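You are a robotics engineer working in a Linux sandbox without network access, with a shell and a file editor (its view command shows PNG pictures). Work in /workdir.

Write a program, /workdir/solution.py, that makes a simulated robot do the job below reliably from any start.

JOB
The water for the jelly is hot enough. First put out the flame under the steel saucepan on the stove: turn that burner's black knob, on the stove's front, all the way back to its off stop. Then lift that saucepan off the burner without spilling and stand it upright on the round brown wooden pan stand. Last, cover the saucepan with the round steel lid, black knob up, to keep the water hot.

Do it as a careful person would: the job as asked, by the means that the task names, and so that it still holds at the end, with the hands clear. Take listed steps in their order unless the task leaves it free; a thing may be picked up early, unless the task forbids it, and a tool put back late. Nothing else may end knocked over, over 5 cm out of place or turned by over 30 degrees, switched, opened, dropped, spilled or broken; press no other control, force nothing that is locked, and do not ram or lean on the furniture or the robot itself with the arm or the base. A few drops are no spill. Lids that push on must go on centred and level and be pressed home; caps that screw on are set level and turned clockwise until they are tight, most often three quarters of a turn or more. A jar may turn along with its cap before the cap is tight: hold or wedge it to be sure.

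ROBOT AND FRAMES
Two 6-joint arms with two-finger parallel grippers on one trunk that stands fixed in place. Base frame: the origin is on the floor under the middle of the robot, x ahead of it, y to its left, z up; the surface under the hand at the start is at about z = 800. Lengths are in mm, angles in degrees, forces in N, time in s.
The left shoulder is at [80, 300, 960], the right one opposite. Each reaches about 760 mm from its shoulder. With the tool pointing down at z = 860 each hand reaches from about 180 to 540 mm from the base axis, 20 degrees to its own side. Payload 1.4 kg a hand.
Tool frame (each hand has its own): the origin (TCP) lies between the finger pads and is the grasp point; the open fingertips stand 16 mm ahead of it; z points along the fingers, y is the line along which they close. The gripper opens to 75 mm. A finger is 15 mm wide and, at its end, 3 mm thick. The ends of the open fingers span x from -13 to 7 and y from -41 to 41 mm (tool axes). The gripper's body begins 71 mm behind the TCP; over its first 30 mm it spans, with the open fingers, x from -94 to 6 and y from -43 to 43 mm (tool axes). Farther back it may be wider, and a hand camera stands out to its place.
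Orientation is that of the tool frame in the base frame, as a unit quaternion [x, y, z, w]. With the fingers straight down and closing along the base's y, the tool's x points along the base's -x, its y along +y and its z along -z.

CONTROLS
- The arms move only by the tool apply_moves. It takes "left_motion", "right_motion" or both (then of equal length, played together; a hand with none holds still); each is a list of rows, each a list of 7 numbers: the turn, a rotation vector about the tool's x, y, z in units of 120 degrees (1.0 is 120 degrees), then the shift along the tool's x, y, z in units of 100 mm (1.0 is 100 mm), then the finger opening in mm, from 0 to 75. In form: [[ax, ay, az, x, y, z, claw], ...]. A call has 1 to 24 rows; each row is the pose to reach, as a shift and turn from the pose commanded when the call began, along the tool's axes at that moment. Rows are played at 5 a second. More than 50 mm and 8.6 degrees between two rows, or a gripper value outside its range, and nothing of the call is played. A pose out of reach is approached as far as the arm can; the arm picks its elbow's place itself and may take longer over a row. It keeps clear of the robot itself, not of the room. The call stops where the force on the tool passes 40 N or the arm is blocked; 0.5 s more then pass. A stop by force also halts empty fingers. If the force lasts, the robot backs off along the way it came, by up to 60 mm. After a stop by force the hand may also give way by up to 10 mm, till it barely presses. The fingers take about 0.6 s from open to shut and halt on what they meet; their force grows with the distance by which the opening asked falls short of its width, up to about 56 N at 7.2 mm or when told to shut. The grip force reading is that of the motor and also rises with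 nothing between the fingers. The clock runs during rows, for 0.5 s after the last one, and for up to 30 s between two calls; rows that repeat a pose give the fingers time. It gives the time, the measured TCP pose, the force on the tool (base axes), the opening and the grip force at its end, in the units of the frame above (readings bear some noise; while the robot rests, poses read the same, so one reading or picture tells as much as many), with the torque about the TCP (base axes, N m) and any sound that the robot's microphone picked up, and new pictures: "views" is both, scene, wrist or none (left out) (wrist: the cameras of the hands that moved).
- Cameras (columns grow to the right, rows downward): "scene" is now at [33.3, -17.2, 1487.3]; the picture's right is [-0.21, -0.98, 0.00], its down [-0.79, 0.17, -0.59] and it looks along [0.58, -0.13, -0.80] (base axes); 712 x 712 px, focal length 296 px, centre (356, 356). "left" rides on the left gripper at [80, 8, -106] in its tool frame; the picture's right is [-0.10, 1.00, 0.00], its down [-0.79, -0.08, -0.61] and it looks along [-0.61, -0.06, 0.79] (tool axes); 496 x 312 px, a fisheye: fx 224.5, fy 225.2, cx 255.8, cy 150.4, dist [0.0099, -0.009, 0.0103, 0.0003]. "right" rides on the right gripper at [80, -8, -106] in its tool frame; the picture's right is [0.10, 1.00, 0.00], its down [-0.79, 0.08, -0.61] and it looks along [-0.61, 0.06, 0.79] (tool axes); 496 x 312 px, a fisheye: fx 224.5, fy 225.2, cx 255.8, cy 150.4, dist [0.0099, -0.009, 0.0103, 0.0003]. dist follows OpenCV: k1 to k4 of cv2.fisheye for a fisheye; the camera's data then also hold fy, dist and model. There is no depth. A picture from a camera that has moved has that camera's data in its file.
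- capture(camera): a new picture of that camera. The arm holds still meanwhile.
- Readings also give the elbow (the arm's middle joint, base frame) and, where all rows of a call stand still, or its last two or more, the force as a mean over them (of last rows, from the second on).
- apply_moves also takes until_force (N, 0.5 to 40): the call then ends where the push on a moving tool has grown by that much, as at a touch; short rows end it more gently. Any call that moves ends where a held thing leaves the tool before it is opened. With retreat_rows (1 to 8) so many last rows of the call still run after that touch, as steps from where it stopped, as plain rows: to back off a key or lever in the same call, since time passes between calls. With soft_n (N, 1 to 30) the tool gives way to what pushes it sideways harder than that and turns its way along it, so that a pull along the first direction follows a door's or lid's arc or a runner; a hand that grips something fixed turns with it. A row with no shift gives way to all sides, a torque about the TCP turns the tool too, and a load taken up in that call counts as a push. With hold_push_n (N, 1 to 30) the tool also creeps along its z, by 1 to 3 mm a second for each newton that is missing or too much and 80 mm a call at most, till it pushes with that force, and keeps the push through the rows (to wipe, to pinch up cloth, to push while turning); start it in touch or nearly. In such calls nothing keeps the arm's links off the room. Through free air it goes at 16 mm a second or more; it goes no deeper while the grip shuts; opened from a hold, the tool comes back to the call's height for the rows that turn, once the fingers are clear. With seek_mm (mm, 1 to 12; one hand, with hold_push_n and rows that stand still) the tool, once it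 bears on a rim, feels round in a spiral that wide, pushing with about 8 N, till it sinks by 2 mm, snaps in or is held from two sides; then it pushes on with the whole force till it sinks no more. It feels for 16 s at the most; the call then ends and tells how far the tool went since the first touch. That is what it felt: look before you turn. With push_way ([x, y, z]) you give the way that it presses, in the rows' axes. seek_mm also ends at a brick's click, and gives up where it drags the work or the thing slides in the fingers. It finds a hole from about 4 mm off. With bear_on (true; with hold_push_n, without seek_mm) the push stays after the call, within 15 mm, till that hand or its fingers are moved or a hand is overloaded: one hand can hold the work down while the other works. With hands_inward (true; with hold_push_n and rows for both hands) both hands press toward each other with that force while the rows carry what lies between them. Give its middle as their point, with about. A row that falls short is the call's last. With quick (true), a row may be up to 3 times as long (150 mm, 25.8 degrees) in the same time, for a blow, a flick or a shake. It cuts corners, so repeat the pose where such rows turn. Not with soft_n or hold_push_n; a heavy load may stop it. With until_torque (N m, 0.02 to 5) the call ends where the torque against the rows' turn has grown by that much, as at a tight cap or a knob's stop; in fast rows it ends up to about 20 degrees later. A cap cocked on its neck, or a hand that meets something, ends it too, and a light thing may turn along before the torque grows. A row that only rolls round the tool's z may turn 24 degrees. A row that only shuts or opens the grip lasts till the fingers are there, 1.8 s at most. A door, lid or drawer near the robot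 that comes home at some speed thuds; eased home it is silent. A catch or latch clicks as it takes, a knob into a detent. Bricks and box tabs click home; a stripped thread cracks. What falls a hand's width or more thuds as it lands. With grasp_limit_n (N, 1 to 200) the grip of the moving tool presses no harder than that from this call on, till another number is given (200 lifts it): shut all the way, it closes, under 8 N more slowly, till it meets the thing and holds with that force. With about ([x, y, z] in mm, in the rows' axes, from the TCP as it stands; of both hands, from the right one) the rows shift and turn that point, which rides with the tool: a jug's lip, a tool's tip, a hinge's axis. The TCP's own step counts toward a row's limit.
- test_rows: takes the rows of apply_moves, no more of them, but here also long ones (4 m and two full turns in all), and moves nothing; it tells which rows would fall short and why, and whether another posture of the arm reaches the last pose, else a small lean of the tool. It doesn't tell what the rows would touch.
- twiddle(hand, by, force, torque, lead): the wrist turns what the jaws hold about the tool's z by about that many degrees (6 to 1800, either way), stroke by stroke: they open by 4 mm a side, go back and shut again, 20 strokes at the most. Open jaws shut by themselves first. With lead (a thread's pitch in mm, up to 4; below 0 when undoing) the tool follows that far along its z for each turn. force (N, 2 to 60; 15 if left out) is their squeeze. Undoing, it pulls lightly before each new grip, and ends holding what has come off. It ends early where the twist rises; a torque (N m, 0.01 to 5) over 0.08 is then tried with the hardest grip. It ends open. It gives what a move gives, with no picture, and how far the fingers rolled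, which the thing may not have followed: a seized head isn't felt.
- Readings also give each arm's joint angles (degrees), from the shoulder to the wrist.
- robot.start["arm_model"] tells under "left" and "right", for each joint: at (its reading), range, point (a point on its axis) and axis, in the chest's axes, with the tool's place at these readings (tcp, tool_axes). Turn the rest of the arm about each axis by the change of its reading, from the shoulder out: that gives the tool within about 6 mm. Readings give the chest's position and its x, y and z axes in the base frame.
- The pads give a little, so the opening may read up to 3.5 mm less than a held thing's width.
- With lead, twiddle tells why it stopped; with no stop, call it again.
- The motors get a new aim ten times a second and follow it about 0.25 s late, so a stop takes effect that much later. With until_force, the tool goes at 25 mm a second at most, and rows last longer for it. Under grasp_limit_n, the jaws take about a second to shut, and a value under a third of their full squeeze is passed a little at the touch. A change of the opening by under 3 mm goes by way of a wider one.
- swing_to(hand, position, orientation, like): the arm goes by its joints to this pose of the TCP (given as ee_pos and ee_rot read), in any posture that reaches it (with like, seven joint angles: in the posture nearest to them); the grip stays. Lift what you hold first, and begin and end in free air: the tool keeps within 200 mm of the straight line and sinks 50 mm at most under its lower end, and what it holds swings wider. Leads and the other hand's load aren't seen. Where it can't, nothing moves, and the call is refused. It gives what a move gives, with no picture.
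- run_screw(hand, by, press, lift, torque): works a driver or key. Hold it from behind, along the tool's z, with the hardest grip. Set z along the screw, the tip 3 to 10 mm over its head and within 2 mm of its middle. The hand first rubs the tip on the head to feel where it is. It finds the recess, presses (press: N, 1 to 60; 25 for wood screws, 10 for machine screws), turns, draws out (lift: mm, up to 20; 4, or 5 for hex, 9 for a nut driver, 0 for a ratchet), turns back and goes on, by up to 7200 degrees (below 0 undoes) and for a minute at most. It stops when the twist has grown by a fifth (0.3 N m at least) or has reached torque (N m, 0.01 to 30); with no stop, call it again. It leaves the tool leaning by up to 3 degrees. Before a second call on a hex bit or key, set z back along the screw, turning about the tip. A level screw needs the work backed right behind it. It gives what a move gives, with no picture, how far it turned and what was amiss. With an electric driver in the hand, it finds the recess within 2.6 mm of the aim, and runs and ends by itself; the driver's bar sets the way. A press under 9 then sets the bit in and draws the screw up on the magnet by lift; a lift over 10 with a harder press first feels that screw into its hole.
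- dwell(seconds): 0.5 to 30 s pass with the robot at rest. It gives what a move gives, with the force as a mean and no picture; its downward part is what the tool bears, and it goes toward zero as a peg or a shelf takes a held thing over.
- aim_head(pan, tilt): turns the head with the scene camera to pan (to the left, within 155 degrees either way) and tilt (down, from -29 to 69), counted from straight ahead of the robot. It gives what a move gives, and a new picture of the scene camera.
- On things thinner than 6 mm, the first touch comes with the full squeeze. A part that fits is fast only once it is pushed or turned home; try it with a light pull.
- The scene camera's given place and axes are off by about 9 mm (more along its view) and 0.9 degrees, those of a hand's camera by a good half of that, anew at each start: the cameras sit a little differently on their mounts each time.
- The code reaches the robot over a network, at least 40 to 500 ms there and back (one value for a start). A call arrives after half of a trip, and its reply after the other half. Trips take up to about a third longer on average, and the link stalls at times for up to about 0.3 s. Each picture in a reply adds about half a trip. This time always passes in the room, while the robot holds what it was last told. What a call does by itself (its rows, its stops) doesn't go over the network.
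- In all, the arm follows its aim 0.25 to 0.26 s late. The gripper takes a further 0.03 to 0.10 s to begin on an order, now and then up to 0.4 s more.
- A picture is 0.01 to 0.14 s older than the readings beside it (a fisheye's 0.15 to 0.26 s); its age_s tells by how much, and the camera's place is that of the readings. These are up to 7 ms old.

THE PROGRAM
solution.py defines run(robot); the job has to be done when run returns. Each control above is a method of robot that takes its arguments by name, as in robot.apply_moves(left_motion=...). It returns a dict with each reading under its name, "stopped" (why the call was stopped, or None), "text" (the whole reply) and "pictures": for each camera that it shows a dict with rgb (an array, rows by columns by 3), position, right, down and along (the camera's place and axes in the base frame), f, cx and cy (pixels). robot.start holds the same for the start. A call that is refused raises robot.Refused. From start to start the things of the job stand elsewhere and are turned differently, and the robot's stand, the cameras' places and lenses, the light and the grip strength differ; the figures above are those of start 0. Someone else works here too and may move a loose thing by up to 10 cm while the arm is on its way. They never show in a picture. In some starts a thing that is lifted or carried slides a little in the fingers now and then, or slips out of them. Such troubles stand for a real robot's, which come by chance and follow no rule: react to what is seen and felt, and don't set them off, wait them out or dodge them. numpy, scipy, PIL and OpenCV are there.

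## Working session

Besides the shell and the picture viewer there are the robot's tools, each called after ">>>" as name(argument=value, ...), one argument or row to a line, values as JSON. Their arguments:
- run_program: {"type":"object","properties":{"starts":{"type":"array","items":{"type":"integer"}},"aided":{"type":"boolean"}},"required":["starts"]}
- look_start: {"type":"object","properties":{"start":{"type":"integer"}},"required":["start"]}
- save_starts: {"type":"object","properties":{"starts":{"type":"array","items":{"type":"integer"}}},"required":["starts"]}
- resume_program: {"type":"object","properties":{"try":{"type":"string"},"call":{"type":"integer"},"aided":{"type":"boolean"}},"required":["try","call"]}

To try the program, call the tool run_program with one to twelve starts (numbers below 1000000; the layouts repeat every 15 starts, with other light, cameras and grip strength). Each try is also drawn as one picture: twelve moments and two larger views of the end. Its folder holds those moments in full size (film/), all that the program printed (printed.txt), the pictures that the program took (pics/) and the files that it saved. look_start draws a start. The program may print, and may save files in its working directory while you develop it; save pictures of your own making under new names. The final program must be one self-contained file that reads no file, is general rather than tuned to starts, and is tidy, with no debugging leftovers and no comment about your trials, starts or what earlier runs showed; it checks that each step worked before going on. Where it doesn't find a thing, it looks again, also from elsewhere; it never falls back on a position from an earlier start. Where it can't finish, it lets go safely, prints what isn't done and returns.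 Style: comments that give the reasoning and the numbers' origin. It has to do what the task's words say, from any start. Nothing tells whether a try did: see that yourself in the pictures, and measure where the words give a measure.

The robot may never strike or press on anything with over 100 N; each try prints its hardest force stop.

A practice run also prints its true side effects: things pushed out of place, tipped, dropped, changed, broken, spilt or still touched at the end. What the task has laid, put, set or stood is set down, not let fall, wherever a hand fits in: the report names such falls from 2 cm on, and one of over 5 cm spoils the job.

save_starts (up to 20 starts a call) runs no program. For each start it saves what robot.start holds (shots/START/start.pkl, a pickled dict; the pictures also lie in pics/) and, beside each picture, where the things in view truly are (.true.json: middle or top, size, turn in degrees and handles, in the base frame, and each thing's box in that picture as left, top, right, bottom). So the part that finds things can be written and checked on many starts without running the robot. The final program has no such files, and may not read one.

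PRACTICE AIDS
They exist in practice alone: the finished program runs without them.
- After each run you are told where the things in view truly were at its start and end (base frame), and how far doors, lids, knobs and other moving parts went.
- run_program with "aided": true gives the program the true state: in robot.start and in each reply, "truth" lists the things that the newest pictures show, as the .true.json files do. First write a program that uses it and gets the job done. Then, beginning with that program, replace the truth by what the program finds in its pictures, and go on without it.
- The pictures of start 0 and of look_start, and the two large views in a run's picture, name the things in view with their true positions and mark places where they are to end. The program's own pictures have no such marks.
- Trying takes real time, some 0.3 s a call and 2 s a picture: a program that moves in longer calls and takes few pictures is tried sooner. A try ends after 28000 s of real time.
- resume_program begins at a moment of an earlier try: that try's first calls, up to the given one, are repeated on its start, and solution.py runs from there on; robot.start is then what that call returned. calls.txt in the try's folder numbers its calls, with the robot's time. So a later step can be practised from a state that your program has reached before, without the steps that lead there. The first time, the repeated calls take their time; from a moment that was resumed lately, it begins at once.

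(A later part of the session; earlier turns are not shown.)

>>> run_program(
  starts=[108,110,114],
)

```text
start 108: the program ran to its end; ended at 213 s after 156 calls; force stops 0; side effects: none; picture: runs/029_start108/film.png
truly, at the start (base frame, mm): left burner knob middle [579.0, 53.0, 856.0], turned to 90.0 degrees (shut 0.0, open 140.0); steel saucepan middle [697.0, 56.0, 970.0], turned 175.0 degrees; wooden pan stand middle [418.0, 345.0, 807.0], turned -20.0 degrees; saucepan lid middle [464.0, 108.0, 816.0], turned 175.0 degrees; blue measuring spoon middle [444.0, -144.0, 808.0], turned 7.0 degrees; right burner knob middle [579.0, -302.0, 856.0], turned to 0.0 degrees (shut 0.0, open 140.0); round cake mould middle [645.0, 365.0, 829.0], turned -90.0 degrees; tea towel middle [448.0, -638.0, 803.0], its own corners [[281.0, -524.0, 801.0], [283.0, -529.0, 803.0], [290.0, -528.0, 804.0], [294.0, -528.0, 806.0]], 26% lying open; banana slice middle [596.0, 568.0, 818.0], turned -41.0 degrees; banana slice middle [596.0, 569.0, 809.0], turned -35.0 degrees; spoilt banana slice middle [634.0, 540.0, 809.0], turned 96.0 degrees; drip tray middle [757.0, -301.0, 884.0], turned -90.0 degrees; burner head middle [757.0, -301.0, 884.0], turned -90.0 degrees; pan support middle [757.0, -301.0, 901.0], turned -90.0 degrees; mango cube middle [654.0, 563.0, 825.0], turned -153.0 degrees; mango cube middle [654.0, 561.0, 812.0], turned -151.0 degrees
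truly, at the end (base frame, mm): left burner knob middle [579.0, 53.0, 856.0], turned to 0.0 degrees (shut 0.0, open 140.0); steel saucepan middle [417.0, 277.0, 871.0], turned -89.0 degrees; wooden pan stand middle [418.0, 345.0, 806.0], turned -20.0 degrees; saucepan lid middle [420.0, 347.0, 907.0], turned -155.0 degrees; tea towel middle [448.0, -638.0, 803.0], its own corners [[281.0, -524.0, 801.0], [283.0, -529.0, 803.0], [290.0, -528.0, 804.0], [294.0, -528.0, 806.0]], 26% lying open; banana slice middle [596.0, 568.0, 818.0], turned -41.0 degrees; banana slice middle [596.0, 569.0, 809.0], turned -35.0 degrees; banana slice middle [592.0, 613.0, 818.0], turned -84.0 degrees; banana slice middle [593.0, 611.0, 809.0], turned -76.0 degrees; right burner knob middle [579.0, -302.0, 856.0], turned to 0.0 degrees (shut 0.0, open 140.0); banana slice middle [602.0, 647.0, 818.0], turned 30.0 degrees; banana slice middle [602.0, 647.0, 809.0], turned 21.0 degrees; banana slice middle [627.0, 593.0, 816.0], turned -34.0 degrees; spoilt banana slice middle [634.0, 540.0, 809.0], turned 96.0 degrees; mango cube middle [654.0, 563.0, 825.0], turned -153.0 degrees; mango cube middle [654.0, 561.0, 812.0], turned -151.0 degrees
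truly, parts that move: left burner knob turns from 0 (shut) to 140 (open) degrees: 90 at the start, -0 to 90 on the way, 0 at the end; right burner knob turns from 0 (shut) to 140 (open) degrees: 0 at the start, 0 to 0 on the way, 0 at the end; right crockery cupboard door turns from 0 (shut) to 108 (open) degrees: 0 at the start, 0 to 0 on the way, 0 at the end
Done: the flame is out, and the pan stands covered on its stand.

start 110: the program ran to its end; ended at 192 s after 134 calls; force stops 0; side effects: none; picture: runs/029_start110/film.png
truly, at the start (base frame, mm): left burner knob middle [529.0, 53.0, 856.0], turned to 90.0 degrees (shut 0.0, open 140.0); steel saucepan middle [647.0, 56.0, 970.0], turned 175.0 degrees; wooden pan stand middle [424.0, 79.0, 807.0], turned -102.0 degrees; saucepan lid middle [346.0, -119.0, 816.0], turned 100.0 degrees; blue measuring spoon middle [394.0, -315.0, 808.0], turned 7.0 degrees; right burner knob middle [529.0, -302.0, 856.0], turned to 0.0 degrees (shut 0.0, open 140.0); round cake mould middle [595.0, 365.0, 829.0], turned -90.0 degrees; drip tray middle [707.0, -301.0, 884.0], turned -90.0 degrees; burner head middle [707.0, -301.0, 884.0], turned -90.0 degrees; pan support middle [707.0, -301.0, 901.0], turned -90.0 degrees; spoilt banana slice middle [584.0, 540.0, 809.0], turned 96.0 degrees; banana slice middle [546.0, 568.0, 818.0], turned -41.0 degrees; banana slice middle [546.0, 569.0, 809.0], turned -35.0 degrees; mango cube middle [604.0, 563.0, 825.0], turned -153.0 degrees; mango cube middle [604.0, 561.0, 812.0], turned -151.0 degrees; mango cube middle [632.0, 541.0, 827.0], turned -113.0 degrees
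truly, at the end (base frame, mm): left burner knob middle [529.0, 53.0, 856.0], turned to 0.0 degrees (shut 0.0, open 140.0); steel saucepan middle [403.0, 16.0, 871.0], turned -108.0 degrees; wooden pan stand middle [424.0, 79.0, 806.0], turned -102.0 degrees; saucepan lid middle [424.0, 81.0, 907.0], turned 104.0 degrees; tea towel middle [398.0, -638.0, 803.0], its own corners [[231.0, -524.0, 801.0], [233.0, -529.0, 803.0], [240.0, -528.0, 804.0], [244.0, -528.0, 806.0]], 26% lying open; blue measuring spoon middle [394.0, -315.0, 808.0], turned 7.0 degrees; banana slice middle [546.0, 568.0, 818.0], turned -41.0 degrees; banana slice middle [542.0, 613.0, 818.0], turned -84.0 degrees; banana slice middle [552.0, 647.0, 818.0], turned 30.0 degrees; right burner knob middle [529.0, -302.0, 856.0], turned to 0.0 degrees (shut 0.0, open 140.0); banana slice middle [577.0, 593.0, 816.0], turned -34.0 degrees; spoilt banana slice middle [584.0, 540.0, 809.0], turned 96.0 degrees; mango cube middle [604.0, 563.0, 825.0], turned -153.0 degrees; mango cube middle [604.0, 561.0, 812.0], turned -151.0 degrees; mango cube middle [608.0, 590.0, 826.0], turned 87.0 degrees; kiwi slice middle [593.0, 642.0, 813.0], turned 170.0 degrees
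truly, parts that move: left burner knob turns from 0 (shut) to 140 (open) degrees: 90 at the start, -0 to 90.3 on the way, 0 at the end; right burner knob turns from 0 (shut) to 140 (open) degrees: 0 at the start, 0 to 0 on the way, 0 at the end; right crockery cupboard door turns from 0 (shut) to 108 (open) degrees: 0 at the start, 0 to 0 on the way, 0 at the end
Done: the flame is out, and the pan stands covered on its stand.

start 114: the program ran to its end; ended at 363 s after 210 calls; force stops 0; side effects: none; picture: runs/029_start114/film.png
truly, at the start (base frame, mm): left burner knob middle [579.0, 3.0, 856.0], turned to 90.0 degrees (shut 0.0, open 140.0); steel saucepan middle [697.0, 6.0, 970.0], turned 175.0 degrees; wooden pan stand middle [456.0, 198.0, 807.0], turned -5.0 degrees; saucepan lid middle [405.0, 12.0, 816.0], turned 168.0 degrees; blue measuring spoon middle [401.0, -232.0, 808.0], turned 7.0 degrees; right burner knob middle [579.0, -352.0, 856.0], turned to 0.0 degrees (shut 0.0, open 140.0); round cake mould middle [645.0, 315.0, 829.0], turned -90.0 degrees; banana slice middle [596.0, 518.0, 818.0], turned -41.0 degrees; banana slice middle [596.0, 519.0, 809.0], turned -35.0 degrees; banana slice middle [592.0, 563.0, 818.0], turned -84.0 degrees; banana slice middle [593.0, 561.0, 809.0], turned -76.0 degrees; banana slice middle [627.0, 543.0, 816.0], turned -34.0 degrees; banana slice middle [623.0, 545.0, 808.0], turned -27.0 degrees; drip tray middle [757.0, -351.0, 884.0], turned -90.0 degrees; burner head middle [757.0, -351.0, 884.0], turned -90.0 degrees; pan support middle [757.0, -351.0, 901.0], turned -90.0 degrees
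truly, at the end (base frame, mm): left burner knob middle [579.0, 3.0, 856.0], turned to 0.0 degrees (shut 0.0, open 140.0); steel saucepan middle [452.0, 128.0, 871.0], turned -92.0 degrees; wooden pan stand middle [456.0, 198.0, 806.0], turned -5.0 degrees; saucepan lid middle [455.0, 194.0, 907.0], turned -168.0 degrees; tea towel middle [448.0, -688.0, 803.0], its own corners [[281.0, -574.0, 801.0], [283.0, -579.0, 803.0], [290.0, -578.0, 804.0], [294.0, -578.0, 806.0]], 26% lying open; blue measuring spoon middle [401.0, -232.0, 808.0], turned 7.0 degrees; right burner knob middle [579.0, -352.0, 856.0], turned to 0.0 degrees (shut 0.0, open 140.0); banana slice middle [596.0, 518.0, 818.0], turned -41.0 degrees; banana slice middle [592.0, 563.0, 818.0], turned -84.0 degrees; banana slice middle [596.0, 519.0, 809.0], turned -35.0 degrees; banana slice middle [593.0, 561.0, 809.0], turned -76.0 degrees; banana slice middle [602.0, 597.0, 818.0], turned 30.0 degrees; banana slice middle [627.0, 543.0, 816.0], turned -34.0 degrees; spoilt banana slice middle [634.0, 490.0, 809.0], turned 96.0 degrees; mango cube middle [654.0, 513.0, 825.0], turned -153.0 degrees; kiwi slice middle [643.0, 592.0, 813.0], turned 170.0 degrees
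truly, parts that move: left burner knob turns from 0 (shut) to 140 (open) degrees: 90 at the start, -0 to 90.3 on the way, 0 at the end; right burner knob turns from 0 (shut) to 140 (open) degrees: 0 at the start, 0 to 0 on the way, 0 at the end; right crockery cupboard door turns from 0 (shut) to 108 (open) degrees: 0 at the start, 0 to 0 on the way, 0 at the end
Mishap: the left hand does not see the lid
Mishap: the left arm stopped in row 8 (left hand): the held thing left the tool; the commanded pose is now the measured one
Done: the flame is out, and the pan stands covered on its stand.
```

View /workdir/runs/029_start114/film.png

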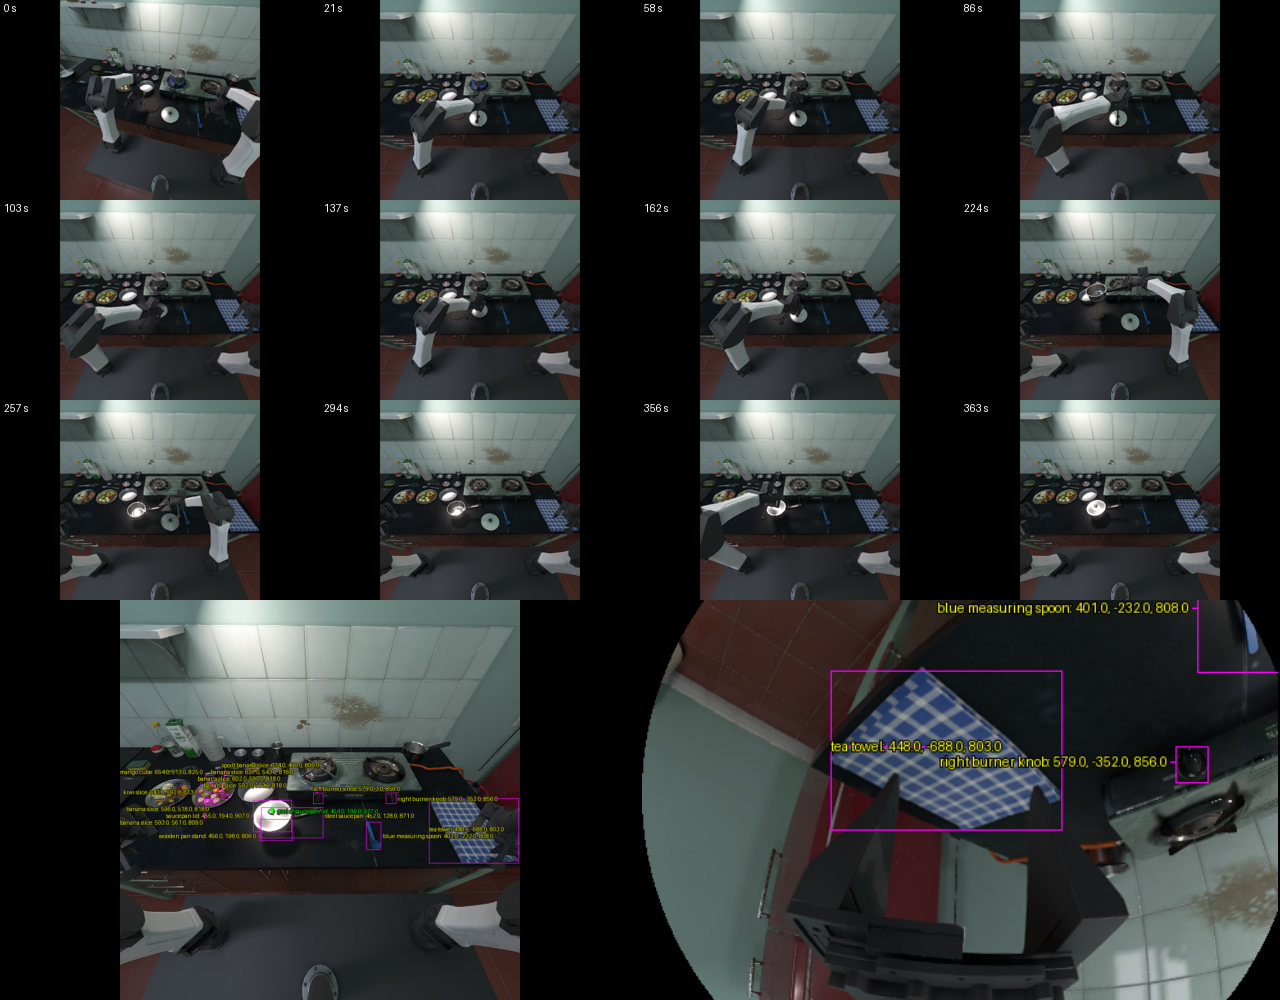

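```bash
cd /workdir/runs; ls 029_start114/pics | grep png | sed 's/.png//' | tr '\n' ' '; python3 - <<'E'
from PIL import Image, ImageDraw
import os
r='029_start114'
ns=[n for n in sorted(os.listdir(r+'/pics')) if n.endswith('scene.png')][2:]
im=Image.new('RGB',(480*4,270*((len(ns)+3)//4)))
for i,n in enumerate(ns):
    p=Image.open(f'{r}/pics/{n}').convert('RGB').crop((180,280,500,460+30)).resize((480,315)).crop((0,30,480,300))
    ImageDraw.Draw(p).text((4,4),n,fill=(255,255,0)); im.paste(p,(i%4*480,i//4*270))
im.save('/tmp/s114.png')
E
```

```text
000_left 000_right 000_scene 003_left 008_right 011_scene 016_left 019_left 024_left 028_left 036_left 039_left 044_left 049_left 059_left 064_scene 065_scene 069_left 074_left 076_left 082_scene 083_scene 087_left 090_left 095_left 100_left 108_scene 109_scene 112_left 116_left 119_left 121_left 125_left 128_left 130_left 141_right 145_right 147_right 150_right 156_scene 158_scene 160_scene 165_scene 168_right 171_right 174_right 177_right 183_scene 185_scene 188_scene 193_scene 194_scene 195_scene 197_left 200_left 202_left 207_left 210_left 214_left 218_left 223_left 224_scene 226_left 229_left 236_left 240_scene 
```

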